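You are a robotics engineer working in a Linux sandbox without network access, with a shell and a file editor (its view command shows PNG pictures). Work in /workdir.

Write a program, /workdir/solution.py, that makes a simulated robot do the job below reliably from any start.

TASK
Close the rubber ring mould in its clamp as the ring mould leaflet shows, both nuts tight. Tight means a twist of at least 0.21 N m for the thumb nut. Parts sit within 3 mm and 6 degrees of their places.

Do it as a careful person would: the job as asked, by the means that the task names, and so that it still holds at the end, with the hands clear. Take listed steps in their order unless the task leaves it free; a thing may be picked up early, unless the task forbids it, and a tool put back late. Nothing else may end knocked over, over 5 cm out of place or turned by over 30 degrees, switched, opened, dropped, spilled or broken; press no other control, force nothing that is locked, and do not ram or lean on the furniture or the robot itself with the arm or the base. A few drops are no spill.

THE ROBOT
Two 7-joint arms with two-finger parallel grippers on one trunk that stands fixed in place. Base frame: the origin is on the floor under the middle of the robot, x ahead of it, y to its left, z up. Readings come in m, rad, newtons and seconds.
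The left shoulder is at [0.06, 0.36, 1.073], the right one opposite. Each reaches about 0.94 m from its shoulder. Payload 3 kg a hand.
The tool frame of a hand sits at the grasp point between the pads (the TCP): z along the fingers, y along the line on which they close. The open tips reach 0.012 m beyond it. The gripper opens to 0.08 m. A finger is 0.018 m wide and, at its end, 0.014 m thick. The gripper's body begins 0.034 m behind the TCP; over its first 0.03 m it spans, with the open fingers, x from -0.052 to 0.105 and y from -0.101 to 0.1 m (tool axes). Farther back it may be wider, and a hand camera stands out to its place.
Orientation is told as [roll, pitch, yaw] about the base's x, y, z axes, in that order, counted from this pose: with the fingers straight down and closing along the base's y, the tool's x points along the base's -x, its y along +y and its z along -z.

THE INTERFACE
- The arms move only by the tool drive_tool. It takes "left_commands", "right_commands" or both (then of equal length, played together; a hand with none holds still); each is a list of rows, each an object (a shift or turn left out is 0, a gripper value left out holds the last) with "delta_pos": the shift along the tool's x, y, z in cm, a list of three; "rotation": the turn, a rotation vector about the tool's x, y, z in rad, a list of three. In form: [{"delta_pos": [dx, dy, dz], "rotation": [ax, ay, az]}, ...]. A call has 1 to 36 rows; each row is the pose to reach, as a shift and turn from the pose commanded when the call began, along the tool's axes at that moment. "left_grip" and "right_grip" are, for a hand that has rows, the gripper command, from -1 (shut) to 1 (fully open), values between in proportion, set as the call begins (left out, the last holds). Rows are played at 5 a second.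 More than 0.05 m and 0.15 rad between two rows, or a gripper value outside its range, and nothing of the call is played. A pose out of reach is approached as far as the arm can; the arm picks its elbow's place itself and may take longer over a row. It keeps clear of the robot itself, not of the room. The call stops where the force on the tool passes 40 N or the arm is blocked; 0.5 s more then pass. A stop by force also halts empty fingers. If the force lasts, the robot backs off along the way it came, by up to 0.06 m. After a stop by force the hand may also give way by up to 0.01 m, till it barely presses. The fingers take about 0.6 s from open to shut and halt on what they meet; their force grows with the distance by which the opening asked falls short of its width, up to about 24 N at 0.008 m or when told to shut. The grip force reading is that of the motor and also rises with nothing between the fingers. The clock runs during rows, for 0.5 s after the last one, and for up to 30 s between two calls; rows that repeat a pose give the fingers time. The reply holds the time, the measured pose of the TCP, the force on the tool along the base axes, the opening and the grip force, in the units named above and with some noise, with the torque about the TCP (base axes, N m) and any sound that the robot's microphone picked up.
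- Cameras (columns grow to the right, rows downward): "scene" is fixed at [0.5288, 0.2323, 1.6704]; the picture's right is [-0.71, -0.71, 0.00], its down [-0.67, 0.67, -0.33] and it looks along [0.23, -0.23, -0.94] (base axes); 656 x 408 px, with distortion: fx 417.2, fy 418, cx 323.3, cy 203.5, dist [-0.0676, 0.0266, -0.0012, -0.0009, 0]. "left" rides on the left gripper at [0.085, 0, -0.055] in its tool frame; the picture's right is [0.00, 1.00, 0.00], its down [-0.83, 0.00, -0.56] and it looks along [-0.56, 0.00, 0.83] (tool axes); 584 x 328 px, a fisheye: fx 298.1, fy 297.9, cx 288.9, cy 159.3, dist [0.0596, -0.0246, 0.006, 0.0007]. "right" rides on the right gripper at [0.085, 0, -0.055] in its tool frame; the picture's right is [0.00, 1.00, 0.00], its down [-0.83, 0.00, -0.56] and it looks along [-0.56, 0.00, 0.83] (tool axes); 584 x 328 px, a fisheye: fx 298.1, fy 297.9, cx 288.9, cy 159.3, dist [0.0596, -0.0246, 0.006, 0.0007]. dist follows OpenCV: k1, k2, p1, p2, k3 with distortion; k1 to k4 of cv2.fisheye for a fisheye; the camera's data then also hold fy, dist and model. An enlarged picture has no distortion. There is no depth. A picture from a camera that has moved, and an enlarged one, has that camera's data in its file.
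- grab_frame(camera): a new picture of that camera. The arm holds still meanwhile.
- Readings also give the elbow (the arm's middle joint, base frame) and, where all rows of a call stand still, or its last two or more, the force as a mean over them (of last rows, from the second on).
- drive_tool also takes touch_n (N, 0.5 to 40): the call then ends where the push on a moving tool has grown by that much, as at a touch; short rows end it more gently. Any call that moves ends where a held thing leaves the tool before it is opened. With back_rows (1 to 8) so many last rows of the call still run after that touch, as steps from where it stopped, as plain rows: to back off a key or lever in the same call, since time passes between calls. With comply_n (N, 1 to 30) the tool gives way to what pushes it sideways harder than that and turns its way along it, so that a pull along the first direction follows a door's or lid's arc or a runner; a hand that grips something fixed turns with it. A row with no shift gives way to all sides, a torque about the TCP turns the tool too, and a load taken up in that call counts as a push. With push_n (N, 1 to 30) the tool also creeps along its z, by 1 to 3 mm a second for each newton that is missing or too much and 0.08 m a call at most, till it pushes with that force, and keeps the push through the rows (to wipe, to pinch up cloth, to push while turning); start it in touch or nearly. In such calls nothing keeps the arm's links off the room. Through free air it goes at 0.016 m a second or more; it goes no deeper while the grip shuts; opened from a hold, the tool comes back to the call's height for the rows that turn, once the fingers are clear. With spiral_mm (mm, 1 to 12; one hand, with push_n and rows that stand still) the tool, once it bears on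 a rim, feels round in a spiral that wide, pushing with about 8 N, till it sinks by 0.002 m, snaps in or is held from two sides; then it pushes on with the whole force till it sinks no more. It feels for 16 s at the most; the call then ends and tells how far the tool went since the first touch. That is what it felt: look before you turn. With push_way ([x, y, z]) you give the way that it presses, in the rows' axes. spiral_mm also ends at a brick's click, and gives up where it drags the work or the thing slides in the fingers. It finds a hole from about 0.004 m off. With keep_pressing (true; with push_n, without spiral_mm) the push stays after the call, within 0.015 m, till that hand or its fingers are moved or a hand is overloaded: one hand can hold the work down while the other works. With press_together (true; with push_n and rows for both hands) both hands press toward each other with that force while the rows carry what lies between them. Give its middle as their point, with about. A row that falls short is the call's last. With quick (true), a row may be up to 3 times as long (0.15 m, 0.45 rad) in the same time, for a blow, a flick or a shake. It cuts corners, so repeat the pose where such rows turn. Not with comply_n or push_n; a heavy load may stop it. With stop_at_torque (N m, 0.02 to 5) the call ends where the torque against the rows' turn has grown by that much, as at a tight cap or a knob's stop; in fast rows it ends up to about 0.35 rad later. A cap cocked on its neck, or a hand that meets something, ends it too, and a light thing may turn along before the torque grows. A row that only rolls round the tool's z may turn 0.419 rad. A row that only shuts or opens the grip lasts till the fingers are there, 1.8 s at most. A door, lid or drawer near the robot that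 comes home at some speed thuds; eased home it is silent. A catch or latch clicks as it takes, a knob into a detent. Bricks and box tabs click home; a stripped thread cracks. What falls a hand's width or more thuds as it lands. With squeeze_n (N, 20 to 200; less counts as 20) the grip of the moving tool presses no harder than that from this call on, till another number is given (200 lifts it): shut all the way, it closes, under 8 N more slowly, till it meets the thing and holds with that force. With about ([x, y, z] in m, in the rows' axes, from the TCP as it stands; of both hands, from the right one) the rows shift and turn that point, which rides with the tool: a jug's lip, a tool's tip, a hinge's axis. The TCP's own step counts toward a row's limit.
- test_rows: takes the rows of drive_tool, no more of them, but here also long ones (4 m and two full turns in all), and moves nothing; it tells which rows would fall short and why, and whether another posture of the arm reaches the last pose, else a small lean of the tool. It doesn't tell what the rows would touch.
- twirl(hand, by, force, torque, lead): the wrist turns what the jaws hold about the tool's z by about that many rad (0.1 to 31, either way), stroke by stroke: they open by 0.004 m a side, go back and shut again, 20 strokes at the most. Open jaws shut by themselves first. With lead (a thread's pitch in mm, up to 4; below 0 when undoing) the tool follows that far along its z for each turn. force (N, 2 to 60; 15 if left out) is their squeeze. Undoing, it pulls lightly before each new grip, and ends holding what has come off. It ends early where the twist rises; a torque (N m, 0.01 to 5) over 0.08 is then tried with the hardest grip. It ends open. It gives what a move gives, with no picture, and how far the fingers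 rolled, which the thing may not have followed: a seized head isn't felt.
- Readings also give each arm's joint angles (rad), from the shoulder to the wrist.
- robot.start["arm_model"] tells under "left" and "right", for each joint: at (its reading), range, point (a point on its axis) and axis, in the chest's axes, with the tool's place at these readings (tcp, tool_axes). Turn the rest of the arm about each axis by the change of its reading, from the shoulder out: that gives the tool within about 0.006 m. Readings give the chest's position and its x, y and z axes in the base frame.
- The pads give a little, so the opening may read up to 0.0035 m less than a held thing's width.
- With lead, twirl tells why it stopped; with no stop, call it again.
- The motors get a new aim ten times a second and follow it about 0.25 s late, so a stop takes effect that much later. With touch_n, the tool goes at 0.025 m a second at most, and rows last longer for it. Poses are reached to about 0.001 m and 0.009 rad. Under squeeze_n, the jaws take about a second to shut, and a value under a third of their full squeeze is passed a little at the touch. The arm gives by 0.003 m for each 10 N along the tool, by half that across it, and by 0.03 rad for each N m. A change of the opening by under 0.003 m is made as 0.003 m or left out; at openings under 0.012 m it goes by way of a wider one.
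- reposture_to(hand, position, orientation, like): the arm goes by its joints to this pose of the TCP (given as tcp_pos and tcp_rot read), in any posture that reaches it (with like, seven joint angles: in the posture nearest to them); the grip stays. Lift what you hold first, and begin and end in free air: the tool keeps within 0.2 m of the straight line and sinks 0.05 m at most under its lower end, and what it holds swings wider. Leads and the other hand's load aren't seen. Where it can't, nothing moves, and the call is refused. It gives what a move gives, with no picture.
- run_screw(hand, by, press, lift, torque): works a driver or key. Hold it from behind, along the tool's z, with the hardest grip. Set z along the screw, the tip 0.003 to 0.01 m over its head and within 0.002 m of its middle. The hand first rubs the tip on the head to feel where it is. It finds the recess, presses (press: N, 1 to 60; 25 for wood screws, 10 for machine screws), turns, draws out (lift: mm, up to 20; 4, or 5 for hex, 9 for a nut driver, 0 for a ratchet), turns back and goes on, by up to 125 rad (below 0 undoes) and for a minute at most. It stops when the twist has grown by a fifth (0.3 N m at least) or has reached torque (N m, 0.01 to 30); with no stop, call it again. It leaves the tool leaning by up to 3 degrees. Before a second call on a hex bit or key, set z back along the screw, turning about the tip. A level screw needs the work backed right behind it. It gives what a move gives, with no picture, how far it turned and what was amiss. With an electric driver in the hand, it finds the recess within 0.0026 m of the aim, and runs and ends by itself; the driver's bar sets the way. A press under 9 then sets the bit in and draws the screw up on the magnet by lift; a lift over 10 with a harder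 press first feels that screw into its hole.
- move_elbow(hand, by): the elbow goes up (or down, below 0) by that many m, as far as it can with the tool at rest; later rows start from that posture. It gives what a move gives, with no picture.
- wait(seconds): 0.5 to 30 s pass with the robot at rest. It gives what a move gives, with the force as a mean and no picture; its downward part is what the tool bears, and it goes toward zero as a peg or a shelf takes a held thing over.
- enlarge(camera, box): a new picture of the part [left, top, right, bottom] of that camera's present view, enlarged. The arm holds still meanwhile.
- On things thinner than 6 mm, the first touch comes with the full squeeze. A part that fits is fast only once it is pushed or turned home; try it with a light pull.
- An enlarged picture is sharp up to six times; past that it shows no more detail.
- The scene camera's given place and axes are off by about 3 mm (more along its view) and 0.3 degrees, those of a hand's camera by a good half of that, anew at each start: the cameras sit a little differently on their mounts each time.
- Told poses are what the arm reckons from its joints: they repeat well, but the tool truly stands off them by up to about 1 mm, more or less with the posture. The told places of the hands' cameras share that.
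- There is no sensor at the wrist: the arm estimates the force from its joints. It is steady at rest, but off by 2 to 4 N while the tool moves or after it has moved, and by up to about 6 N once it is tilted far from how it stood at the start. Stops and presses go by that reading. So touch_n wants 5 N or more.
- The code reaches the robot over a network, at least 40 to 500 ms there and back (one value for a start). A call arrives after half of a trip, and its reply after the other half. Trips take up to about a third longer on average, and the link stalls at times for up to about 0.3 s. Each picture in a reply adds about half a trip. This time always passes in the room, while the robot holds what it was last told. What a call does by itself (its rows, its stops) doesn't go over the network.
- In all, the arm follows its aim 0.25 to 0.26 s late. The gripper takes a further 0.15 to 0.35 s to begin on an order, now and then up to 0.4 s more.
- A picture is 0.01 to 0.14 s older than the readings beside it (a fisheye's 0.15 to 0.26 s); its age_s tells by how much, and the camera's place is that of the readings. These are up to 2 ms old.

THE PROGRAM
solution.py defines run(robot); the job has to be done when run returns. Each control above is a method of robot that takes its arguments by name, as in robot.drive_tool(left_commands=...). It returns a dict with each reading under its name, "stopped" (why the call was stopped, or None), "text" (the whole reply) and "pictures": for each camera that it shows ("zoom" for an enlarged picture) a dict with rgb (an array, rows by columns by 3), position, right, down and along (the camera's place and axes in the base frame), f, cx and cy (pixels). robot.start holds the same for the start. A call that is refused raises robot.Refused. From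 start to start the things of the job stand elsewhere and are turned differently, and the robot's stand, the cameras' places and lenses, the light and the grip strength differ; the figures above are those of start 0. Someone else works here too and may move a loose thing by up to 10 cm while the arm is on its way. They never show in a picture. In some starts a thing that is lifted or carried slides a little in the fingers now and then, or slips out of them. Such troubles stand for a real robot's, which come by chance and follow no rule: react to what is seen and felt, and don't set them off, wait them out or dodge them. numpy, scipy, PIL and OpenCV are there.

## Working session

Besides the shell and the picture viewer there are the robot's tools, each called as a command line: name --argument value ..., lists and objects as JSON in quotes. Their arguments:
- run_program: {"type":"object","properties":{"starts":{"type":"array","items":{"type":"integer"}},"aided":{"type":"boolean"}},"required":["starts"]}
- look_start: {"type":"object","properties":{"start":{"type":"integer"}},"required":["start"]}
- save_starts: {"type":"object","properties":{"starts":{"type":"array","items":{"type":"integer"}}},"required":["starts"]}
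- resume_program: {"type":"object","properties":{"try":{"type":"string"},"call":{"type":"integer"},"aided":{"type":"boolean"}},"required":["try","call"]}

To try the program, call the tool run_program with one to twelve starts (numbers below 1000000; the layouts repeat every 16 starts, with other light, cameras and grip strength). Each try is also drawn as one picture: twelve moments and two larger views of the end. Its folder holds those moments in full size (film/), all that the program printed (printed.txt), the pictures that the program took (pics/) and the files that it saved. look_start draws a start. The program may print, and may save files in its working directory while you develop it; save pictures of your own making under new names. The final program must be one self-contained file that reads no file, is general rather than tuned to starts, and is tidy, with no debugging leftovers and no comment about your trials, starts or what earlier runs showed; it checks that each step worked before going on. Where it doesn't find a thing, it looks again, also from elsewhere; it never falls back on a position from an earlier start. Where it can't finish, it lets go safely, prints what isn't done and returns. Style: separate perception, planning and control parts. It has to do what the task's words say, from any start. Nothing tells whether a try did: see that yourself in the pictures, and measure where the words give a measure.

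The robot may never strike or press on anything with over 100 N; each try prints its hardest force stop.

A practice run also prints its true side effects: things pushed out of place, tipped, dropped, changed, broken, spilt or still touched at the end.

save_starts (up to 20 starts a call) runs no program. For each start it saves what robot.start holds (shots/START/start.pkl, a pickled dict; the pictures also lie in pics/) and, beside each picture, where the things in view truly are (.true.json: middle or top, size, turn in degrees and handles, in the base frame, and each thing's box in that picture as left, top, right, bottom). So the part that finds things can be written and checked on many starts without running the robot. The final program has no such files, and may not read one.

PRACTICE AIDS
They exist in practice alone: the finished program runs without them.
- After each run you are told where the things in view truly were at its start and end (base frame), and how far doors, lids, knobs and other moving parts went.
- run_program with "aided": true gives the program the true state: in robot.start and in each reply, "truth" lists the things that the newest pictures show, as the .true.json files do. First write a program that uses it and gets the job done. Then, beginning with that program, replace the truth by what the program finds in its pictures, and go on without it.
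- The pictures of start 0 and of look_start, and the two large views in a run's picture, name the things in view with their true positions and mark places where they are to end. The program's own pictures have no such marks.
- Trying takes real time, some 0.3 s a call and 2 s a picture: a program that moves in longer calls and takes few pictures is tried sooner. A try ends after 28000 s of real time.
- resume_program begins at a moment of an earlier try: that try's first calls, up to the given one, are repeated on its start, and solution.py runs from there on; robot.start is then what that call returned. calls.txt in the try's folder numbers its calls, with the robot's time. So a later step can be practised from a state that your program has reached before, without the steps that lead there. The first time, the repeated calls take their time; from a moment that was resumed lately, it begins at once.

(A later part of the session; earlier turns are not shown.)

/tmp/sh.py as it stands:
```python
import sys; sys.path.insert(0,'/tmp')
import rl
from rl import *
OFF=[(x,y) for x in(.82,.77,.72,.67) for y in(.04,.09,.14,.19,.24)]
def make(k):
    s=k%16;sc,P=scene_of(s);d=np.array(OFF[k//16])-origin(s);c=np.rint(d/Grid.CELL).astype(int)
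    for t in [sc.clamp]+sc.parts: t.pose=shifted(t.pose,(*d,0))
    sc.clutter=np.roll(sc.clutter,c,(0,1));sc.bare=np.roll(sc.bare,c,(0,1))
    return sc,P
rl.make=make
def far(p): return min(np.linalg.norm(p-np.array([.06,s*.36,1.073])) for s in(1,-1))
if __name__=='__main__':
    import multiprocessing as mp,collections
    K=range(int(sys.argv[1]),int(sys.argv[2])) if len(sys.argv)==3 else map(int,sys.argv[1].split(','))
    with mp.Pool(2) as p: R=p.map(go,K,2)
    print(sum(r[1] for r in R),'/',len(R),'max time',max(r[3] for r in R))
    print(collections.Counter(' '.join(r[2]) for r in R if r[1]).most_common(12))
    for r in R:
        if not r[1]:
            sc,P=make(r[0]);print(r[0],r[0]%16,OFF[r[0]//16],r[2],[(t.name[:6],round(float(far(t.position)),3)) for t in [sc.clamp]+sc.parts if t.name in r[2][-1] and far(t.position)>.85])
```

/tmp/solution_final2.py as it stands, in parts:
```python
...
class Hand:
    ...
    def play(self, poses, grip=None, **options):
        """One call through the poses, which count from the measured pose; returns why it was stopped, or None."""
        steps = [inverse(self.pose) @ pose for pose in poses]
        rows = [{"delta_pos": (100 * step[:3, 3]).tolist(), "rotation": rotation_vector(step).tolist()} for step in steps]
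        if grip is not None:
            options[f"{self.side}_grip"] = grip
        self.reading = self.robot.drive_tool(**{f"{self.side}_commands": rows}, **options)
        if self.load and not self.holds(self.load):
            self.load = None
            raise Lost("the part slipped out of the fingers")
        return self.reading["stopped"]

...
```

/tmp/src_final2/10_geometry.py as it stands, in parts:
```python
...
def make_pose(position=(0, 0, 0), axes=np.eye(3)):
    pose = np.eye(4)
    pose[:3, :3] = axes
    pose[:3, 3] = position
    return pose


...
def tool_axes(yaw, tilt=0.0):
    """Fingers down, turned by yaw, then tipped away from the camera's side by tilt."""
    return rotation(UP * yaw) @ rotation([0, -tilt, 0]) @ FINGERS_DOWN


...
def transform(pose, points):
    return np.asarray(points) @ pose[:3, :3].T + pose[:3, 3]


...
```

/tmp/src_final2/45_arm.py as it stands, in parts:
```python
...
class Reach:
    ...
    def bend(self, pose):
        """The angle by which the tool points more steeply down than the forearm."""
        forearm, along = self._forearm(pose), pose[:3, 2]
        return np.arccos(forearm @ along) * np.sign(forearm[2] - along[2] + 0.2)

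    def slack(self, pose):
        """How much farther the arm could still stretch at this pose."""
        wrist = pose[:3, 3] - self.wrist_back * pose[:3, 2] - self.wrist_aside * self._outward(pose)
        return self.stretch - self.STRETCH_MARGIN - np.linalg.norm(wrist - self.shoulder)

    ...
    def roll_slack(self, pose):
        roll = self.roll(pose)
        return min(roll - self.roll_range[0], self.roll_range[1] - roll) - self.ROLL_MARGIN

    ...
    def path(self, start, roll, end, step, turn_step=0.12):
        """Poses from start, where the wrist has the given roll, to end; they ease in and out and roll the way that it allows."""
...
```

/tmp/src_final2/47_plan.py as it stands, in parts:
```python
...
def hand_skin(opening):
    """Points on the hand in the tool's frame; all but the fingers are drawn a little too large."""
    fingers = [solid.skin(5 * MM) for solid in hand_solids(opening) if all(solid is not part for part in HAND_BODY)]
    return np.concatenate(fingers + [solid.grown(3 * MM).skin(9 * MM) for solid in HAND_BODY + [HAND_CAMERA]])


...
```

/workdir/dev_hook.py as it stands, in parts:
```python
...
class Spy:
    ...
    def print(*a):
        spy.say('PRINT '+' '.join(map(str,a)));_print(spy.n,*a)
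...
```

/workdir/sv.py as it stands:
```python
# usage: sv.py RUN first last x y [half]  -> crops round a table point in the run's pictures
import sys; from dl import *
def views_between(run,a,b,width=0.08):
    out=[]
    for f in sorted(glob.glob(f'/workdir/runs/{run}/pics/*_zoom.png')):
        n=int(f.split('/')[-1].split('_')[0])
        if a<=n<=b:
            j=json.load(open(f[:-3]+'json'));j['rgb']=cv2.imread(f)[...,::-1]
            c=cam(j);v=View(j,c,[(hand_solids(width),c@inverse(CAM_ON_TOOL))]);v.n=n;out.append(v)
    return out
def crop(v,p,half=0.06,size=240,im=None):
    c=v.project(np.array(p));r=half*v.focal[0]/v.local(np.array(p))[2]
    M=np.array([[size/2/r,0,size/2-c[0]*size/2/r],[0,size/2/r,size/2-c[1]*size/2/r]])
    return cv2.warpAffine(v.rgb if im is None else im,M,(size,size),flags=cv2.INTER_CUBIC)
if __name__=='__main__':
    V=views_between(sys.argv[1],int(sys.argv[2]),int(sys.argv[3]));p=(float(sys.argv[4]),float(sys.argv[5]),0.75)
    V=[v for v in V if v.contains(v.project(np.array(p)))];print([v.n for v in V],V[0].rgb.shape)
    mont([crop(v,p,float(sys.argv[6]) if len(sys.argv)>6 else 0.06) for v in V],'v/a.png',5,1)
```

```bash
cd /workdir && export OMP_NUM_THREADS=1 && sed 's/^from rl import \*/from sh import */' /tmp/rv.py > /tmp/sv.py && python /tmp/sv.py 4,26,36,78,46,22,44,60,70,72,76,21 && python - <<'E'
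import sys; sys.path.insert(0,'/tmp')
from sh import *
sc,P=make(0);R=P.reaches['left'];print(R.stretch,R.wrist_back,R.wrist_aside,R.roll_range)
for tilt in (0,.35,.5,.65,.8,.95,1.1,1.25):
  for sg in(1,-1):
    yaw=0 if sg*tilt>=0 else np.pi
    f=lambda r: make_pose((R.shoulder[0]+r,R.shoulder[1],.765),tool_axes(yaw,sg*tilt))
    r=max(r for r in np.arange(.5,1.2,.002) if r==.5 or R.slack(f(r))>0)
    print(sg*tilt,round(r,3),'3d',round(np.hypot(r,.333),3),'bend',round(R.bend(f(r)),2),'rollslack',round(R.roll_slack(f(r)),2),'low',round(transform(f(r),hand_skin(.03)[-1500:])[:,2].min()-.74,3))
E
```

```text
0.7192968411140115 0.20700000000000007 0.08800284482336354 [-3.65  2.08]
0 0.79 3d 0.857 bend 1.21 rollslack 1.83 low 0.034
0 0.79 3d 0.857 bend 1.21 rollslack 1.83 low 0.034
0.35 0.848 3d 0.911 bend 0.84 rollslack 1.83 low 0.029
-0.35 0.848 3d 0.911 bend 0.84 rollslack 0.26 low 0.03
0.5 0.866 3d 0.928 bend 0.67 rollslack 1.83 low 0.011
-0.5 0.866 3d 0.928 bend 0.67 rollslack 0.26 low 0.028
0.65 0.876 3d 0.937 bend 0.5 rollslack 1.83 low -0.007
-0.65 0.876 3d 0.937 bend 0.5 rollslack 0.26 low 0.024
0.8 0.882 3d 0.943 bend 0.32 rollslack 1.83 low -0.024
-0.8 0.882 3d 0.943 bend 0.32 rollslack 0.26 low 0.013
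0.95 0.88 3d 0.941 bend 0.14 rollslack 1.83 low -0.04
-0.95 0.88 3d 0.941 bend 0.14 rollslack 0.26 low 0.003
1.1 0.84 3d 0.904 bend 0.06 rollslack 0.26 low -0.054
-1.1 0.84 3d 0.904 bend 0.06 rollslack 1.83 low -0.006
1.25 0.86 3d 0.922 bend -0.24 rollslack 0.26 low -0.067
-1.25 0.86 3d 0.922 bend -0.24 rollslack 1.83 low -0.015
```

View /workdir/v/a.png

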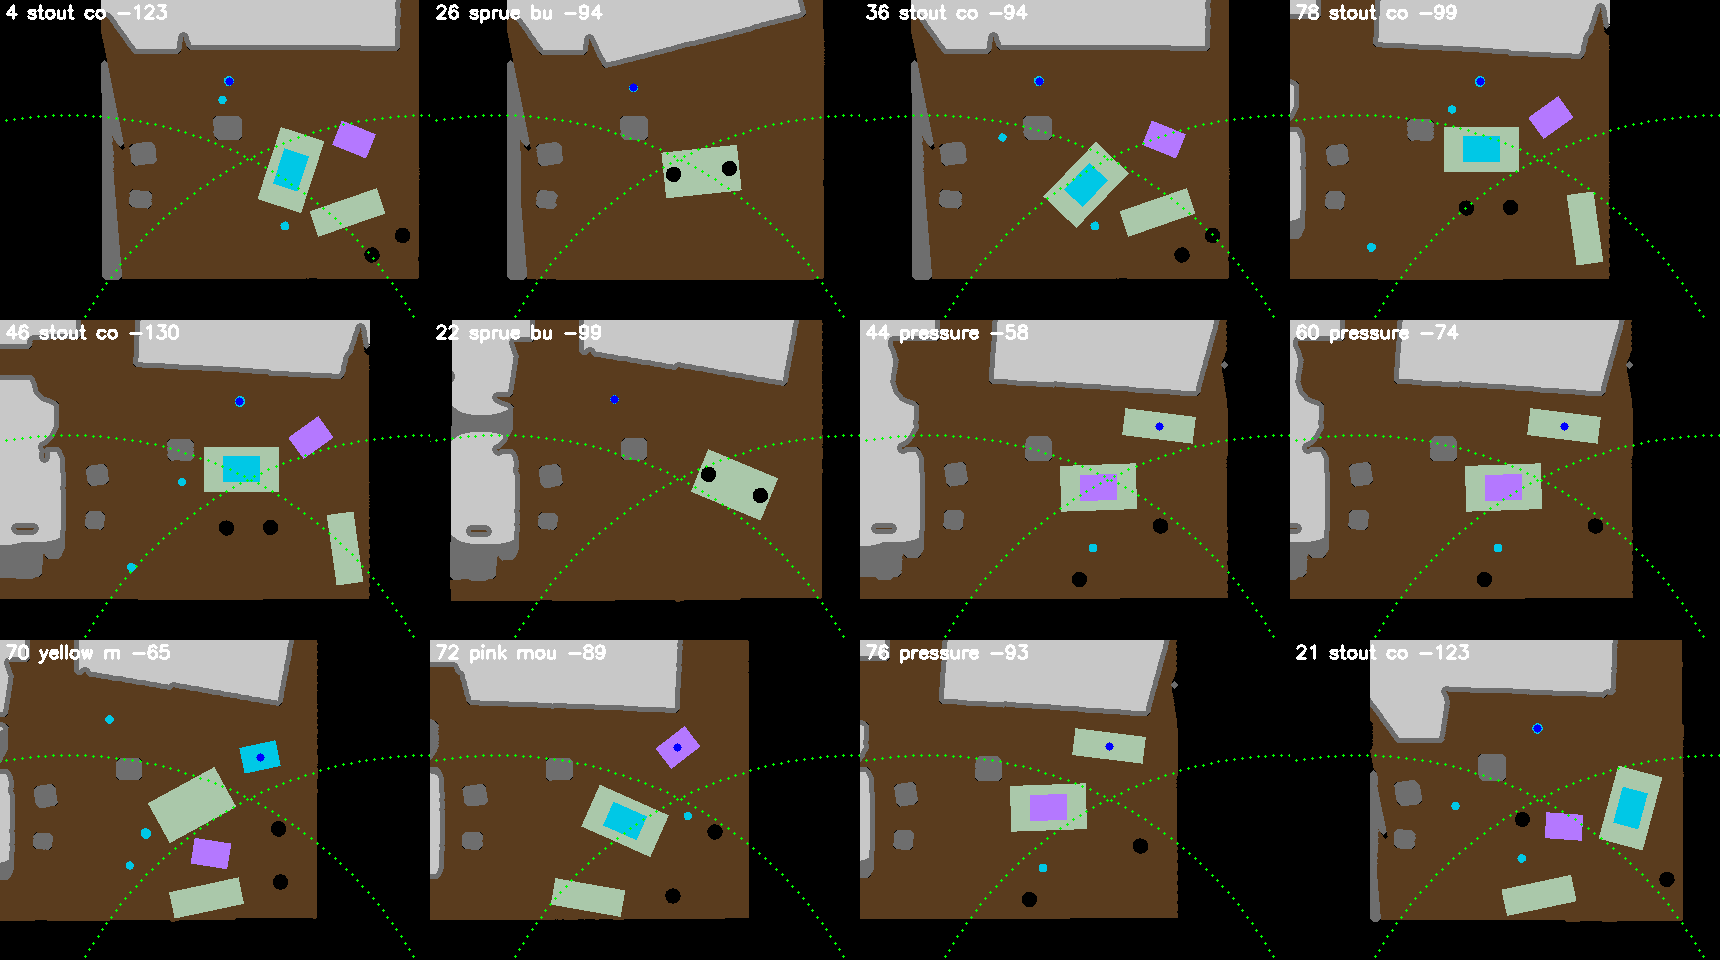

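```bash
cd /workdir && cmp solution.py /tmp/solution_final2.py && echo same; sed -n 36,100p runs/056_start159/calls.txt | tr '\n' ';' | sed 's/drive_tool/d/g;s/enlarge/E/g'
```

```text
same
36 79.4 s E;37 88.0 s d;38 88.1 s E;39 90.5 s d;40 91.8 s d;41 93.0 s d;42 98.8 s d;43 99.9 s d;44 102.1 s d;45 103.2 s d;46 105.2 s d;47 109.6 s d;48 111.1 s reposture_to;49 114.3 s d;50 114.3 s E;51 116.7 s d;52 116.7 s E;53 120.5 s d;54 123.7 s d;55 123.7 s E;56 126.1 s d;57 126.2 s E;58 137.5 s d;59 142.0 s d;60 142.1 s E;61 144.5 s d;62 145.8 s d;63 147.3 s d;64 154.8 s d;65 156.0 s d;66 157.5 s d;67 159.7 s d;68 160.8 s d;69 161.8 s d;70 163.7 s d;71 168.3 s d;72 171.4 s d;73 171.5 s E;74 173.9 s d;75 173.9 s E;76 177.7 s d;77 178.8 s reposture_to;78 181.9 s d;79 182.0 s E;80 184.4 s d;81 184.4 s E;82 192.7 s d;83 192.7 s E;84 198.0 s d;85 203.2 s d;86 203.2 s E;87 204.6 s d;88 206.2 s d;89 207.8 s d;90 209.2 s d;91 212.4 s d;92 212.4 s E;93 214.4 s d;94 214.5 s E;95 215.7 s d;96 217.5 s d;97 219.0 s d;98 219.1 s E;99 220.7 s d;100 222.9 s d;
```

run_program --starts '[160,161,162,163,164,165,166,167]'

```text
start 160: the program ran to its end; ended at 1356 s after 421 calls; force stops 0; side effects: none; picture: runs/057_start160/film.png
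truly, at the start (base frame, m): mould clamp middle [0.764, 0.002, 0.776], turned -3.0 degrees; yellow mould half middle [0.642, 0.108, 0.748], turned 103.0 degrees; pink mould half middle [0.736, 0.148, 0.748], turned -25.0 degrees; pressure plate middle [0.606, -0.03, 0.744], turned -93.0 degrees; slim brass core middle [0.758, 0.222, 0.751], turned -47.0 degrees; stout brass core middle [0.607, 0.304, 0.751], turned -114.0 degrees; brass sprue bush middle [0.835, -0.176, 0.757], turned 112.0 degrees; thumb nut middle [0.83, -0.106, 0.747], turned -139.0 degrees; thumb nut middle [0.584, -0.17, 0.747], turned -52.0 degrees; black case middle [0.68, 0.31, 0.749], turned -94.0 degrees; orange case middle [0.77, 0.305, 0.749], turned -82.0 degrees; white card box right front ear middle [0.633, 0.392, 0.741], turned to -0.0 degrees (shut 90.0, open 0.0); white card box right side middle [0.718, 0.392, 0.741], turned to 0.0 degrees (shut 90.0, open 0.0); white card box right back ear middle [0.801, 0.392, 0.741], turned to 0.0 degrees (shut 90.0, open 0.0); bush block middle [0.82, 0.14, 0.75], turned -90.0 degrees; white card box front wall middle [0.635, 0.5, 0.741], turned to -0.0 degrees (shut 90.0, open 0.0)
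truly, at the end (base frame, m): mould clamp middle [0.723, -0.103, 0.776], turned -3.0 degrees; yellow mould half middle [0.724, -0.103, 0.76], turned -3.0 degrees; pink mould half middle [0.723, -0.103, 0.776], turned -2.0 degrees; pressure plate middle [0.723, -0.103, 0.788], turned -3.0 degrees; slim brass core middle [0.706, -0.103, 0.771], turned -53.0 degrees; stout brass core middle [0.739, -0.104, 0.771], turned -126.0 degrees; brass sprue bush middle [0.723, -0.12, 0.789], turned 113.0 degrees; thumb nut middle [0.667, -0.101, 0.799], turned -155.0 degrees; thumb nut middle [0.779, -0.106, 0.799], turned -113.0 degrees; white card box inner wall middle [0.586, 0.5, 0.741], turned to 0.0 degrees (shut 90.0, open 0.0); white card box wall top middle [0.61, 0.5, 0.741], turned to -0.0 degrees (shut 90.0, open 0.0); white card box front wall middle [0.635, 0.5, 0.741], turned to -0.0 degrees (shut 90.0, open 0.0); white card box right front ear middle [0.633, 0.392, 0.741], turned to -0.0 degrees (shut 90.0, open 0.0); white card box left front ear middle [0.633, 0.608, 0.741], turned to -0.0 degrees (shut 90.0, open 0.0)
truly, parts that move: white card box right front ear turns from 90 (shut) to 0 (open) degrees: -0 at the start, -0 to -0 on the way, -0 at the end; white card box right side turns from 90 (shut) to 0 (open) degrees: 0 at the start, 0 to 0 on the way, 0 at the end; white card box right back ear turns from 90 (shut) to 0 (open) degrees: 0 at the start, 0 to 0 on the way, 0 at the end; white card box front wall turns from 90 (shut) to 0 (open) degrees: -0 at the start, -0 to -0 on the way, -0 at the end; white card box inner wall turns from 90 (shut) to 0 (open) degrees: 0 at the start, 0 to 0 on the way, 0 at the end; white card box wall top turns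 from 90 (shut) to 0 (open) degrees: -0 at the start, -0 to -0 on the way, -0 at the end; white card box left front ear turns from 90 (shut) to 0 (open) degrees: -0 at the start, -0 to -0 on the way, -0 at the end; white card box right lid wing turns from 90 (shut) to 0 (open) degrees: 0 at the start, 0 to 0 on the way, 0 at the end
Set back: the thumb nut is not where it was.
Set back: the stout core is not where it was.
Set back: the part slipped out of the fingers.
The mould is closed and both nuts are tight.

start 161: the program ran to its end; ended at 1102 s after 315 calls; force stops 0; side effects: none; picture: runs/057_start161/film.png
truly, at the start (base frame, m): mould clamp middle [0.663, 0.028, 0.776], turned 5.0 degrees; yellow mould half middle [0.503, 0.28, 0.748], turned 40.0 degrees; pink mould half middle [0.424, -0.088, 0.748], turned 105.0 degrees; pressure plate middle [0.469, 0.055, 0.744], turned -95.0 degrees; slim brass core middle [0.504, -0.087, 0.751], turned -56.0 degrees; stout brass core middle [0.625, 0.294, 0.751], turned 83.0 degrees; brass sprue bush middle [0.638, -0.107, 0.757], turned 61.0 degrees; thumb nut middle [0.513, 0.183, 0.747], turned -101.0 degrees; thumb nut middle [0.566, -0.069, 0.747], turned -145.0 degrees; bush block middle [0.67, 0.19, 0.75], turned -90.0 degrees; ring mould leaflet middle [0.906, 0.15, 0.873], turned -97.0 degrees; orange case middle [0.62, 0.355, 0.749], turned -82.0 degrees; black case middle [0.53, 0.36, 0.749], turned -94.0 degrees; white card box right back ear middle [0.651, 0.442, 0.741], turned to 0.0 degrees (shut 90.0, open 0.0)
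truly, at the end (base frame, m): mould clamp middle [0.649, 0.029, 0.776], turned 5.0 degrees; yellow mould half middle [0.649, 0.029, 0.76], turned 5.0 degrees; pink mould half middle [0.65, 0.029, 0.776], turned 5.0 degrees; pressure plate middle [0.65, 0.029, 0.788], turned -175.0 degrees; slim brass core middle [0.633, 0.028, 0.771], turned -51.0 degrees; stout brass core middle [0.665, 0.03, 0.771], turned 87.0 degrees; brass sprue bush middle [0.652, 0.012, 0.789], turned 65.0 degrees; thumb nut middle [0.705, 0.034, 0.799], turned -160.0 degrees; thumb nut middle [0.593, 0.024, 0.799], turned -163.0 degrees; white card box inner wall middle [0.436, 0.55, 0.741], turned to 0.0 degrees (shut 90.0, open 0.0); white card box wall top middle [0.46, 0.55, 0.741], turned to -0.0 degrees (shut 90.0, open 0.0); white card box front wall middle [0.485, 0.55, 0.741], turned to -0.0 degrees (shut 90.0, open 0.0); white card box right front ear middle [0.483, 0.442, 0.741], turned to -0.0 degrees (shut 90.0, open 0.0); white card box left front ear middle [0.483, 0.658, 0.741], turned to -0.0 degrees (shut 90.0, open 0.0); black case middle [0.53, 0.36, 0.749], turned -94.0 degrees; white card box middle [0.568, 0.55, 0.741], turned -90.0 degrees
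truly, parts that move: white card box right back ear turns from 90 (shut) to 0 (open) degrees: 0 at the start, 0 to 0 on the way, 0 at the end; white card box inner wall turns from 90 (shut) to 0 (open) degrees: 0 at the start, 0 to 0 on the way, 0 at the end; white card box wall top turns from 90 (shut) to 0 (open) degrees: -0 at the start, -0 to -0 on the way, -0 at the end; white card box front wall turns from 90 (shut) to 0 (open) degrees: -0 at the start, -0 to -0 on the way, -0 at the end; white card box right front ear turns from 90 (shut) to 0 (open) degrees: -0 at the start, -0 to -0 on the way, -0 at the end; white card box left front ear turns from 90 (shut) to 0 (open) degrees: -0 at the start, -0 to -0 on the way, -0 at the end; white card box right side turns from 90 (shut) to 0 (open) degrees: 0 at the start, 0 to 0 on the way, 0 at the end; white card box right lid wing turns from 90 (shut) to 0 (open) degrees: 0 at the start, 0 to 0 on the way, 0 at the end
Set back: the thumb nut is not where it was.
The mould is closed and both nuts are tight.

start 162: the program ran to its end; ended at 1107 s after 327 calls; force stops 0; side effects: none; picture: runs/057_start162/film.png
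truly, at the start (base frame, m): mould clamp middle [0.579, 0.036, 0.776], turned 106.0 degrees; yellow mould half middle [0.528, 0.251, 0.748], turned -147.0 degrees; pink mould half middle [0.561, -0.114, 0.748], turned 122.0 degrees; pressure plate middle [0.429, 0.04, 0.744], turned -86.0 degrees; slim brass core middle [0.694, 0.099, 0.751], turned -44.0 degrees; stout brass core middle [0.678, -0.107, 0.751], turned -40.0 degrees; brass sprue bush middle [0.689, 0.057, 0.757], turned -16.0 degrees; thumb nut middle [0.472, -0.084, 0.747], turned 164.0 degrees; thumb nut middle [0.445, 0.262, 0.747], turned -129.0 degrees; black case middle [0.53, 0.36, 0.749], turned -94.0 degrees; orange case middle [0.62, 0.355, 0.749], turned -82.0 degrees; bush block middle [0.67, 0.19, 0.75], turned -90.0 degrees; white card box right side middle [0.568, 0.442, 0.741], turned to 0.0 degrees (shut 90.0, open 0.0); ring mould leaflet middle [0.881, 0.103, 0.873], turned -84.0 degrees; white card box right front ear middle [0.483, 0.442, 0.741], turned to -0.0 degrees (shut 90.0, open 0.0); white card box right back ear middle [0.651, 0.442, 0.741], turned to 0.0 degrees (shut 90.0, open 0.0)
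truly, at the end (base frame, m): mould clamp middle [0.576, 0.035, 0.776], turned 106.0 degrees; yellow mould half middle [0.576, 0.036, 0.76], turned 106.0 degrees; pink mould half middle [0.577, 0.036, 0.776], turned 106.0 degrees; pressure plate middle [0.576, 0.035, 0.788], turned -74.0 degrees; slim brass core middle [0.581, 0.02, 0.771], turned 5.0 degrees; stout brass core middle [0.572, 0.051, 0.771], turned -40.0 degrees; brass sprue bush middle [0.594, 0.041, 0.789], turned -15.0 degrees; thumb nut middle [0.591, -0.019, 0.799], turned 120.0 degrees; thumb nut middle [0.56, 0.089, 0.799], turned 158.0 degrees; white card box inner wall middle [0.436, 0.55, 0.741], turned to 0.0 degrees (shut 90.0, open 0.0); white card box wall top middle [0.46, 0.55, 0.741], turned to -0.0 degrees (shut 90.0, open 0.0); white card box front wall middle [0.485, 0.55, 0.741], turned to -0.0 degrees (shut 90.0, open 0.0); white card box right front ear middle [0.483, 0.442, 0.741], turned to -0.0 degrees (shut 90.0, open 0.0); white card box left front ear middle [0.483, 0.658, 0.741], turned to -0.0 degrees (shut 90.0, open 0.0); black case middle [0.53, 0.36, 0.749], turned -94.0 degrees; white card box middle [0.568, 0.55, 0.741], turned -90.0 degrees
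truly, parts that move: white card box right side turns from 90 (shut) to 0 (open) degrees: 0 at the start, 0 to 0 on the way, 0 at the end; white card box right front ear turns from 90 (shut) to 0 (open) degrees: -0 at the start, -0 to -0 on the way, -0 at the end; white card box right back ear turns from 90 (shut) to 0 (open) degrees: 0 at the start, 0 to 0 on the way, 0 at the end; white card box inner wall turns from 90 (shut) to 0 (open) degrees: 0 at the start, 0 to 0 on the way, 0 at the end; white card box wall top turns from 90 (shut) to 0 (open) degrees: -0 at the start, -0 to -0 on the way, -0 at the end; white card box front wall turns from 90 (shut) to 0 (open) degrees: -0 at the start, -0 to -0 on the way, -0 at the end; white card box left front ear turns from 90 (shut) to 0 (open) degrees: -0 at the start, -0 to -0 on the way, -0 at the end; white card box right lid wing turns from 90 (shut) to 0 (open) degrees: 0 at the start, 0 to 0 on the way, 0 at the end
Set back: the yellow mould half is not where it was.
Set back: the part slipped out of the fingers.
The mould is closed and both nuts are tight.

start 163: the program ran to its end; ended at 1320 s after 358 calls; force stops 0; side effects: none; picture: runs/057_start163/film.png
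truly, at the start (base frame, m): mould clamp middle [0.559, -0.043, 0.776], turned 38.0 degrees; yellow mould half middle [0.479, 0.184, 0.748], turned -167.0 degrees; pink mould half middle [0.632, -0.213, 0.748], turned 62.0 degrees; pressure plate middle [0.608, 0.179, 0.744], turned 179.0 degrees; slim brass core middle [0.396, -0.037, 0.751], turned -170.0 degrees; stout brass core middle [0.689, -0.122, 0.751], turned 23.0 degrees; brass sprue bush middle [0.703, -0.001, 0.757], turned 166.0 degrees; thumb nut middle [0.564, 0.09, 0.747], turned 109.0 degrees; thumb nut middle [0.519, -0.217, 0.747], turned 164.0 degrees; bush block middle [0.67, 0.09, 0.75], turned -90.0 degrees; black case middle [0.53, 0.26, 0.749], turned -94.0 degrees; orange case middle [0.62, 0.255, 0.749], turned -82.0 degrees; white card box right front ear middle [0.483, 0.342, 0.741], turned to -0.0 degrees (shut 90.0, open 0.0); white card box right side middle [0.568, 0.342, 0.741], turned to 0.0 degrees (shut 90.0, open 0.0); white card box right back ear middle [0.651, 0.342, 0.741], turned to 0.0 degrees (shut 90.0, open 0.0)
truly, at the end (base frame, m): mould clamp middle [0.557, -0.043, 0.776], turned 37.0 degrees; yellow mould half middle [0.557, -0.043, 0.76], turned 37.0 degrees; pink mould half middle [0.558, -0.043, 0.776], turned 37.0 degrees; pressure plate middle [0.557, -0.043, 0.788], turned 37.0 degrees; slim brass core middle [0.544, -0.053, 0.771], turned -164.0 degrees; stout brass core middle [0.57, -0.033, 0.771], turned 29.0 degrees; brass sprue bush middle [0.568, -0.057, 0.789], turned 174.0 degrees; thumb nut middle [0.512, -0.077, 0.799], turned -10.0 degrees; thumb nut middle [0.602, -0.009, 0.799], turned 105.0 degrees; white card box inner wall middle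 [0.436, 0.45, 0.741], turned to 0.0 degrees (shut 90.0, open 0.0); white card box wall top middle [0.46, 0.45, 0.741], turned to -0.0 degrees (shut 90.0, open 0.0); white card box front wall middle [0.485, 0.45, 0.741], turned to -0.0 degrees (shut 90.0, open 0.0); white card box left front ear middle [0.483, 0.558, 0.741], turned to -0.0 degrees (shut 90.0, open 0.0); white card box right front ear middle [0.483, 0.342, 0.741], turned to -0.0 degrees (shut 90.0, open 0.0); red case middle [0.53, 0.64, 0.749], turned -85.0 degrees; white card box middle [0.568, 0.45, 0.741], turned -90.0 degrees
truly, parts that move: white card box right front ear turns from 90 (shut) to 0 (open) degrees: -0 at the start, -0 to -0 on the way, -0 at the end; white card box right side turns from 90 (shut) to 0 (open) degrees: 0 at the start, 0 to 0 on the way, 0 at the end; white card box right back ear turns from 90 (shut) to 0 (open) degrees: 0 at the start, 0 to 0 on the way, 0 at the end; white card box inner wall turns from 90 (shut) to 0 (open) degrees: 0 at the start, 0 to 0 on the way, 0 at the end; white card box wall top turns from 90 (shut) to 0 (open) degrees: -0 at the start, -0 to -0 on the way, -0 at the end; white card box front wall turns from 90 (shut) to 0 (open) degrees: -0 at the start, -0 to -0 on the way, -0 at the end; white card box left front ear turns from 90 (shut) to 0 (open) degrees: -0 at the start, -0 to -0 on the way, -0 at the end; white card box right lid wing turns from 90 (shut) to 0 (open) degrees: 0 at the start, 0 to 0 on the way, 0 at the end
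Set back: the stout core is not where it was.
Set back: the part slipped out of the fingers.
Set back: a nut has jammed above the plate.
The mould is closed and both nuts are tight.

start 164: the program ran to its end; ended at 885 s after 265 calls; force stops 0; side effects: none; picture: runs/057_start164/film.png
truly, at the start (base frame, m): mould clamp middle [0.729, 0.117, 0.776], turned 162.0 degrees; yellow mould half middle [0.507, 0.245, 0.748], turned -46.0 degrees; pink mould half middle [0.7, -0.009, 0.748], turned 68.0 degrees; pressure plate middle [0.554, 0.003, 0.744], turned -71.0 degrees; slim brass core middle [0.779, 0.254, 0.751], turned -33.0 degrees; stout brass core middle [0.817, 0.241, 0.751], turned 173.0 degrees; brass sprue bush middle [0.527, 0.129, 0.757], turned -31.0 degrees; thumb nut middle [0.469, -0.045, 0.747], turned -11.0 degrees; thumb nut middle [0.508, -0.107, 0.747], turned 20.0 degrees; black case middle [0.58, 0.41, 0.749], turned -94.0 degrees; orange case middle [0.67, 0.405, 0.749], turned -82.0 degrees; bush block middle [0.72, 0.24, 0.75], turned -90.0 degrees; white card box right front ear middle [0.533, 0.492, 0.741], turned to -0.0 degrees (shut 90.0, open 0.0); white card box right side middle [0.618, 0.492, 0.741], turned to 0.0 degrees (shut 90.0, open 0.0); white card box right back ear middle [0.701, 0.492, 0.741], turned to 0.0 degrees (shut 90.0, open 0.0); white card box front wall middle [0.535, 0.6, 0.741], turned to -0.0 degrees (shut 90.0, open 0.0)
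truly, at the end (base frame, m): mould clamp middle [0.728, 0.116, 0.776], turned 162.0 degrees; yellow mould half middle [0.728, 0.116, 0.76], turned 162.0 degrees; pink mould half middle [0.729, 0.115, 0.776], turned 161.0 degrees; pressure plate middle [0.729, 0.116, 0.788], turned -19.0 degrees; slim brass core middle [0.745, 0.11, 0.771], turned -31.0 degrees; stout brass core middle [0.714, 0.12, 0.771], turned 173.0 degrees; brass sprue bush middle [0.735, 0.131, 0.789], turned -34.0 degrees; thumb nut middle [0.781, 0.099, 0.799], turned -44.0 degrees; thumb nut middle [0.675, 0.134, 0.799], turned -24.0 degrees; white card box inner wall middle [0.486, 0.6, 0.741], turned to 0.0 degrees (shut 90.0, open 0.0); white card box right front ear middle [0.533, 0.492, 0.741], turned to -0.0 degrees (shut 90.0, open 0.0); white card box wall top middle [0.51, 0.6, 0.741], turned to -0.0 degrees (shut 90.0, open 0.0); white card box front wall middle [0.535, 0.6, 0.741], turned to -0.0 degrees (shut 90.0, open 0.0); black case middle [0.58, 0.41, 0.749], turned -94.0 degrees; white card box right side middle [0.618, 0.492, 0.741], turned to 0.0 degrees (shut 90.0, open 0.0); white card box left front ear middle [0.533, 0.708, 0.741], turned to -0.0 degrees (shut 90.0, open 0.0)
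truly, parts that move: white card box right front ear turns from 90 (shut) to 0 (open) degrees: -0 at the start, -0 to -0 on the way, -0 at the end; white card box right side turns from 90 (shut) to 0 (open) degrees: 0 at the start, 0 to 0 on the way, 0 at the end; white card box right back ear turns from 90 (shut) to 0 (open) degrees: 0 at the start, 0 to 0 on the way, 0 at the end; white card box front wall turns from 90 (shut) to 0 (open) degrees: -0 at the start, -0 to -0 on the way, -0 at the end; white card box inner wall turns from 90 (shut) to 0 (open) degrees: 0 at the start, 0 to 0 on the way, 0 at the end; white card box wall top turns from 90 (shut) to 0 (open) degrees: -0 at the start, -0 to -0 on the way, -0 at the end; white card box left front ear turns from 90 (shut) to 0 (open) degrees: -0 at the start, -0 to -0 on the way, -0 at the end; white card box right lid wing turns from 90 (shut) to 0 (open) degrees: 0 at the start, 0 to 0 on the way, 0 at the end
The mould is closed and both nuts are tight.

start 165: the program ran to its end; ended at 1160 s after 371 calls; force stops 0; side effects: none; picture: runs/057_start165/film.png
truly, at the start (base frame, m): mould clamp middle [0.743, -0.032, 0.776], turned 165.0 degrees; yellow mould half middle [0.675, 0.309, 0.748], turned -71.0 degrees; pink mould half middle [0.706, 0.101, 0.748], turned 86.0 degrees; pressure plate middle [0.568, 0.151, 0.744], turned -78.0 degrees; slim brass core middle [0.747, 0.318, 0.751], turned -178.0 degrees; stout brass core middle [0.902, 0.154, 0.751], turned 166.0 degrees; brass sprue bush middle [0.642, 0.185, 0.757], turned -60.0 degrees; thumb nut middle [0.75, 0.214, 0.747], turned 41.0 degrees; thumb nut middle [0.6, -0.105, 0.747], turned 52.0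 degrees; black case middle [0.68, 0.41, 0.749], turned -94.0 degrees; orange case middle [0.77, 0.405, 0.749], turned -82.0 degrees; white card box right front ear middle [0.633, 0.492, 0.741], turned to -0.0 degrees (shut 90.0, open 0.0); bush block middle [0.82, 0.24, 0.75], turned -90.0 degrees; white card box right side middle [0.718, 0.492, 0.741], turned to 0.0 degrees (shut 90.0, open 0.0); white card box right back ear middle [0.801, 0.492, 0.741], turned to 0.0 degrees (shut 90.0, open 0.0); white card box inner wall middle [0.586, 0.6, 0.741], turned to 0.0 degrees (shut 90.0, open 0.0)
truly, at the end (base frame, m): mould clamp middle [0.688, -0.034, 0.776], turned 165.0 degrees; yellow mould half middle [0.688, -0.034, 0.76], turned 165.0 degrees; pink mould half middle [0.688, -0.033, 0.776], turned 165.0 degrees; pressure plate middle [0.687, -0.033, 0.788], turned -14.0 degrees; slim brass core middle [0.704, -0.038, 0.771], turned 180.0 degrees; stout brass core middle [0.673, -0.03, 0.771], turned -164.0 degrees; brass sprue bush middle [0.692, -0.017, 0.789], turned -58.0 degrees; thumb nut middle [0.634, -0.02, 0.799], turned -16.0 degrees; thumb nut middle [0.742, -0.048, 0.799], turned -12.0 degrees; white card box inner wall middle [0.586, 0.6, 0.741], turned to 0.0 degrees (shut 90.0, open 0.0); white card box wall top middle [0.61, 0.6, 0.741], turned to -0.0 degrees (shut 90.0, open 0.0); white card box right front ear middle [0.633, 0.492, 0.741], turned to -0.0 degrees (shut 90.0, open 0.0); white card box front wall middle [0.635, 0.6, 0.741], turned to -0.0 degrees (shut 90.0, open 0.0)
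truly, parts that move: white card box right front ear turns from 90 (shut) to 0 (open) degrees: -0 at the start, -0 to -0 on the way, -0 at the end; white card box right side turns from 90 (shut) to 0 (open) degrees: 0 at the start, 0 to 0 on the way, 0 at the end; white card box right back ear turns from 90 (shut) to 0 (open) degrees: 0 at the start, 0 to 0 on the way, 0 at the end; white card box inner wall turns from 90 (shut) to 0 (open) degrees: 0 at the start, 0 to 0 on the way, 0 at the end; white card box wall top turns from 90 (shut) to 0 (open) degrees: -0 at the start, -0 to -0 on the way, -0 at the end; white card box front wall turns from 90 (shut) to 0 (open) degrees: -0 at the start, -0 to -0 on the way, -0 at the end; white card box right lid wing turns from 90 (shut) to 0 (open) degrees: 0 at the start, 0 to 0 on the way, 0 at the end
Set back: the stout core is not where it was.
Set back: the clamp is not where it was.
The mould is closed and both nuts are tight.

start 166: the program ran to its end; ended at 1140 s after 327 calls; force stops 0; side effects: none; picture: runs/057_start166/film.png
truly, at the start (base frame, m): mould clamp middle [0.759, -0.02, 0.776], turned -164.0 degrees; yellow mould half middle [0.795, -0.171, 0.748], turned -78.0 degrees; pink mould half middle [0.602, -0.073, 0.748], turned 81.0 degrees; pressure plate middle [0.513, -0.064, 0.744], turned 102.0 degrees; slim brass core middle [0.578, 0.089, 0.751], turned 96.0 degrees; stout brass core middle [0.642, 0.057, 0.751], turned 145.0 degrees; brass sprue bush middle [0.87, 0.13, 0.757], turned -90.0 degrees; thumb nut middle [0.711, -0.238, 0.747], turned -47.0 degrees; thumb nut middle [0.545, -0.212, 0.747], turned -30.0 degrees; black case middle [0.63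, 0.26, 0.749], turned -94.0 degrees; orange case middle [0.72, 0.255, 0.749], turned -82.0 degrees; white card box right front ear middle [0.583, 0.342, 0.741], turned to -0.0 degrees (shut 90.0, open 0.0); bush block middle [0.77, 0.09, 0.75], turned -90.0 degrees; white card box right side middle [0.668, 0.342, 0.741], turned to 0.0 degrees (shut 90.0, open 0.0); white card box right back ear middle [0.751, 0.342, 0.741], turned to 0.0 degrees (shut 90.0, open 0.0)
truly, at the end (base frame, m): mould clamp middle [0.733, -0.081, 0.776], turned -138.0 degrees; yellow mould half middle [0.733, -0.081, 0.76], turned -138.0 degrees; pink mould half middle [0.732, -0.082, 0.776], turned -139.0 degrees; pressure plate middle [0.733, -0.08, 0.788], turned 42.0 degrees; slim brass core middle [0.745, -0.071, 0.771], turned 98.0 degrees; stout brass core middle [0.721, -0.093, 0.771], turned 143.0 degrees; brass sprue bush middle [0.721, -0.069, 0.789], turned -93.0 degrees; thumb nut middle [0.691, -0.118, 0.799], turned -96.0 degrees; thumb nut middle [0.774, -0.043, 0.799], turned -78.0 degrees; white card box inner wall middle [0.536, 0.45, 0.741], turned to 0.0 degrees (shut 90.0, open 0.0); white card box wall top middle [0.56, 0.45, 0.741], turned to -0.0 degrees (shut 90.0, open 0.0); white card box front wall middle [0.585, 0.45, 0.741], turned to -0.0 degrees (shut 90.0, open 0.0); white card box left front ear middle [0.583, 0.558, 0.741], turned to -0.0 degrees (shut 90.0, open 0.0); white card box right front ear middle [0.583, 0.342, 0.741], turned to -0.0 degrees (shut 90.0, open 0.0); red case middle [0.63, 0.64, 0.749], turned -85.0 degrees; white card box middle [0.668, 0.45, 0.741], turned -90.0 degrees
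truly, parts that move: white card box right front ear turns from 90 (shut) to 0 (open) degrees: -0 at the start, -0 to -0 on the way, -0 at the end; white card box right side turns from 90 (shut) to 0 (open) degrees: 0 at the start, 0 to 0 on the way, 0 at the end; white card box right back ear turns from 90 (shut) to 0 (open) degrees: 0 at the start, 0 to 0 on the way, 0 at the end; white card box inner wall turns from 90 (shut) to 0 (open) degrees: 0 at the start, 0 to 0 on the way, 0 at the end; white card box wall top turns from 90 (shut) to 0 (open) degrees: -0 at the start, -0 to -0 on the way, -0 at the end; white card box left front ear turns from 90 (shut) to 0 (open) degrees: -0 at the start, -0 to -0 on the way, -0 at the end; white card box front wall turns from 90 (shut) to 0 (open) degrees: -0 at the start, -0 to -0 on the way, -0 at the end; white card box right lid wing turns from 90 (shut) to 0 (open) degrees: 0 at the start, 0 to 0 on the way, 0 at the end
The mould is closed and both nuts are tight.

start 167: the program ran to its end; ended at 1099 s after 287 calls; force stops 0; side effects: none; picture: runs/057_start167/film.png
truly, at the start (base frame, m): mould clamp middle [0.688, 0.02, 0.776], turned -165.0 degrees; yellow mould half middle [0.543, -0.004, 0.748], turned 15.0 degrees; pink mould half middle [0.62, -0.116, 0.748], turned -41.0 degrees; pressure plate middle [0.475, 0.147, 0.744], turned -81.0 degrees; slim brass core middle [0.458, 0.262, 0.751], turned -91.0 degrees; stout brass core middle [0.543, -0.119, 0.751], turned 146.0 degrees; brass sprue bush middle [0.71, 0.204, 0.757], turned 140.0 degrees; thumb nut middle [0.471, -0.136, 0.747], turned -5.0 degrees; thumb nut middle [0.745, -0.182, 0.747], turned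 157.0 degrees; black case middle [0.53, 0.31, 0.749], turned -94.0 degrees; white card box right front ear middle [0.483, 0.392, 0.741], turned to -0.0 degrees (shut 90.0, open 0.0); orange case middle [0.62, 0.305, 0.749], turned -82.0 degrees; white card box right side middle [0.568, 0.392, 0.741], turned to 0.0 degrees (shut 90.0, open 0.0); bush block middle [0.67, 0.14, 0.75], turned -90.0 degrees; white card box right back ear middle [0.651, 0.392, 0.741], turned to 0.0 degrees (shut 90.0, open 0.0); ring mould leaflet middle [0.919, 0.016, 0.873], turned -87.0 degrees
truly, at the end (base frame, m): mould clamp middle [0.687, 0.02, 0.776], turned -165.0 degrees; yellow mould half middle [0.687, 0.02, 0.76], turned -165.0 degrees; pink mould half middle [0.685, 0.021, 0.776], turned -165.0 degrees; pressure plate middle [0.686, 0.021, 0.788], turned -165.0 degrees; slim brass core middle [0.702, 0.025, 0.771], turned -88.0 degrees; stout brass core middle [0.671, 0.016, 0.771], turned 144.0 degrees; brass sprue bush middle [0.681, 0.037, 0.789], turned 136.0 degrees; thumb nut middle [0.633, 0.006, 0.799], turned -29.0 degrees; thumb nut middle [0.741, 0.035, 0.799], turned 88.0 degrees; white card box inner wall middle [0.436, 0.5, 0.741], turned to 0.0 degrees (shut 90.0, open 0.0); white card box wall top middle [0.46, 0.5, 0.741], turned to -0.0 degrees (shut 90.0, open 0.0); white card box front wall middle [0.485, 0.5, 0.741], turned to -0.0 degrees (shut 90.0, open 0.0); white card box right front ear middle [0.483, 0.392, 0.741], turned to -0.0 degrees (shut 90.0, open 0.0); white card box left front ear middle [0.483, 0.608, 0.741], turned to -0.0 degrees (shut 90.0, open 0.0); white card box middle [0.568, 0.5, 0.741], turned -90.0 degrees; white card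 box right side middle [0.568, 0.392, 0.741], turned to 0.0 degrees (shut 90.0, open 0.0)
truly, parts that move: white card box right front ear turns from 90 (shut) to 0 (open) degrees: -0 at the start, -0 to -0 on the way, -0 at the end; white card box right side turns from 90 (shut) to 0 (open) degrees: 0 at the start, 0 to 0 on the way, 0 at the end; white card box right back ear turns from 90 (shut) to 0 (open) degrees: 0 at the start, 0 to 0 on the way, 0 at the end; white card box inner wall turns from 90 (shut) to 0 (open) degrees: 0 at the start, 0 to 0 on the way, 0 at the end; white card box wall top turns from 90 (shut) to 0 (open) degrees: -0 at the start, -0 to -0 on the way, -0 at the end; white card box front wall turns from 90 (shut) to 0 (open) degrees: -0 at the start, -0 to -0 on the way, -0 at the end; white card box left front ear turns from 90 (shut) to 0 (open) degrees: -0 at the start, -0 to -0 on the way, -0 at the end; white card box left side turns from 90 (shut) to 0 (open) degrees: 0 at the start, 0 to 0 on the way, 0 at the end
Set back: the views of the pink mould half do not agree.
The mould is closed and both nuts are tight.
```

```bash
cd /workdir; ls; cmp solution.py /tmp/solution_final2.py && echo same; cat build.sh; ls src; wc -l solution.py; ls -d */ | head -30; ls tries 2>/dev/null | tail -20
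```

```text
__pycache__
build.sh
bushlog.py
chaos.py
dev_collect.py
dev_hook.py
dev_survey.py
dims.py
dims2.py
dl.py
ed.py
ev.sh
exp.sh
explib.py
fv.py
grid.py
lg.sh
mont.py
mv.sh
nt.sh
pics
pk.sh
resume.py
runs
shots
solution.py
src
start0
surv.py
sv.py
v
same
#!/bin/bash
cd /workdir
cat src/*.py > solution.py
if [ "$1" != final ]; then cat dev_hook.py >> solution.py; fi
python -m py_compile solution.py
00_head.py
10_geometry.py
20_shapes.py
30_fit.py
35_find.py
36_astray.py
38_scene.py
45_arm.py
47_plan.py
48_views.py
50_hand.py
60_job.py
2551 solution.py
__pycache__/
pics/
runs/
shots/
src/
start0/
v/
```

```bash
cd /workdir; ls runs | tail -24; cat exp.sh; cat explib.py; cat resume.py | head -50; cat nt.sh; tail -30 runs/057_start163/calls.txt; cat runs/057_start163/printed.txt
```

```text
053_start150
054_start150
055_start102
055_start111
055_start127
055_start128
055_start150
055_start95
056_start152
056_start153
056_start154
056_start155
056_start156
056_start157
056_start158
056_start159
057_start160
057_start161
057_start162
057_start163
057_start164
057_start165
057_start166
057_start167
#!/bin/bash
# builds an experiment: src + hook + given body (defines experiment(spy))
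cd /workdir; cat src/*.py dev_hook.py $1 > solution.py
cat >> solution.py <<'F'
def run(robot):
    spy=Spy(robot)
    try: experiment(spy)
    except BaseException as e: spy.say(traceback.format_exc());print(repr(e))
F
import numpy as np, pickle, json
from scipy.spatial.transform import Rotation as Rot
R0=np.diag([-1.,1.,-1.])
def rpy2R(r): return Rot.from_euler('xyz',r).as_matrix()@R0
def Rz(a): return Rot.from_rotvec([0,0,a]).as_matrix()
def Ry(a): return Rot.from_rotvec([0,a,0]).as_matrix()
CAMP=np.array([0.085,0,-0.055]); CAMA=np.arctan2(0.5623,0.8269)
class X:
    def __init__(s,robot):
        s.r=robot; s.last=robot.start; s.log=[]
    def pose(s,h): return np.array(s.last[h+'_tcp_pos']),rpy2R(s.last[h+'_tcp_rot'])
    def rows(s,h,p,R,step=0.04,rstep=0.13):
        p0,Rs=s.pose(h)
        d=Rs.T@(np.array(p)-p0); w=Rot.from_matrix(Rs.T@R).as_rotvec()
        n=int(max(1,np.ceil(np.linalg.norm(d)/step),np.ceil(np.linalg.norm(w)/rstep)))
        return [dict(delta_pos=list(d*100*(i+1)/n),rotation=list(w*(i+1)/n)) for i in range(n)]
    def go(s,h,p,R,grip=None,step=0.04,**k):
        rows=s.rows(h,p,R,step)
        if grip is not None: k[h+'_grip']=grip
        s.last=s.r.drive_tool(**{h+'_commands':rows[:36]},**k)
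        p1,R1=s.pose(h)
        print(h,'go err mm',np.round((p1-p)*1e3,1),'rot',np.round(Rot.from_matrix(R1@R.T).as_rotvec(),3),s.last['stopped'],'t',s.last['time'],list(s.last.get('pictures',{})))
        return s.last
    def view(s,h,target,dist,yaw,lean):
        "camera looks at target from dist; lean 0 = straight down"
        R=Rz(yaw)@Ry(CAMA-lean)@R0
        al=R@np.array([-np.sin(CAMA),0,np.cos(CAMA)])
        c=np.array(target)-al*dist
        return s.go(h,c-R@CAMP,R)
    def keep(s,tag,r):
        for k,p in r['pictures'].items(): s.log.append((tag,k,p,{a:b for a,b in s.last.items() if a not in('pictures','text')}))
    def grab(s,c,tag=''):
        r=s.r.grab_frame(camera=c); s.keep(tag,r); return r
    def zoom(s,c,box,tag=''):
        r=s.r.enlarge(camera=c,box=box); s.keep(tag,r); return r
    def zc(s,c,z,tag='',u=292,v=164):
        h=min(292/z,163); return s.zoom(c,[int(u-h),int(v-h),int(u+h),int(v+h)],tag)
    def save(s): pickle.dump(s.log,open('log.pkl','wb'))
import sys,pickle,zlib,base64,glob
run,n=sys.argv[1],int(sys.argv[2])
S=pickle.loads(zlib.decompress(open(f'/workdir/runs/{run}/states.z','rb').read()));print(sorted(S))
if isinstance(S[n],bytes): S[n]=pickle.loads(zlib.decompress(S[n]))
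src=''.join(open(f).read() for f in sorted(glob.glob('/workdir/src/*.py')))+open('/workdir/dev_hook.py').read()
src+="\nRESUME=%r\n"%base64.b64encode(zlib.compress(pickle.dumps((n,S[n])))).decode()
for f in sys.argv[3:]: src+=open(f).read()
open('/workdir/solution.py','w').write(src)
#!/bin/bash
grep -E "ROLL|NUT ok|PRINT|twirl" runs/$1/log.txt | sed -E "s/\[0.7[0-9]*, 0.[78][0-9]*\], 0, //g; s/np.float64//g; s/'hand': '[a-z]*', //; s/, 'lead': 1.25//; s/n=0 //; s/the twist at the wrist rose to the torque asked for/ROSE/; s/p=\[.*\|//; s/fingers rolled//; s/ \((left|right) hand.*//" | cut -c1-160
329 1244.8 s drive_tool
330 1250.8 s drive_tool
331 1251.2 s enlarge
332 1257.8 s drive_tool
333 1263.8 s drive_tool
334 1264.2 s enlarge
335 1266.1 s drive_tool
336 1268.3 s drive_tool
337 1269.8 s drive_tool
338 1271.4 s drive_tool
339 1274.5 s drive_tool
340 1274.9 s enlarge
341 1277.5 s drive_tool
342 1277.9 s enlarge
343 1279.6 s drive_tool
344 1282.7 s drive_tool
345 1284.5 s drive_tool
346 1284.9 s enlarge
347 1289.3 s drive_tool
348 1290.7 s drive_tool
349 1293.3 s drive_tool
350 1294.8 s drive_tool
351 1300.7 s drive_tool
352 1303.0 s drive_tool
353 1308.8 s drive_tool
354 1311.2 s drive_tool
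355 1312.7 s drive_tool
356 1313.0 s enlarge
357 1318.1 s drive_tool
358 1320.0 s reposture_to
Set back: the stout core is not where it was.
Set back: the part slipped out of the fingers.
Set back: a nut has jammed above the plate.
The mould is closed and both nuts are tight.
```

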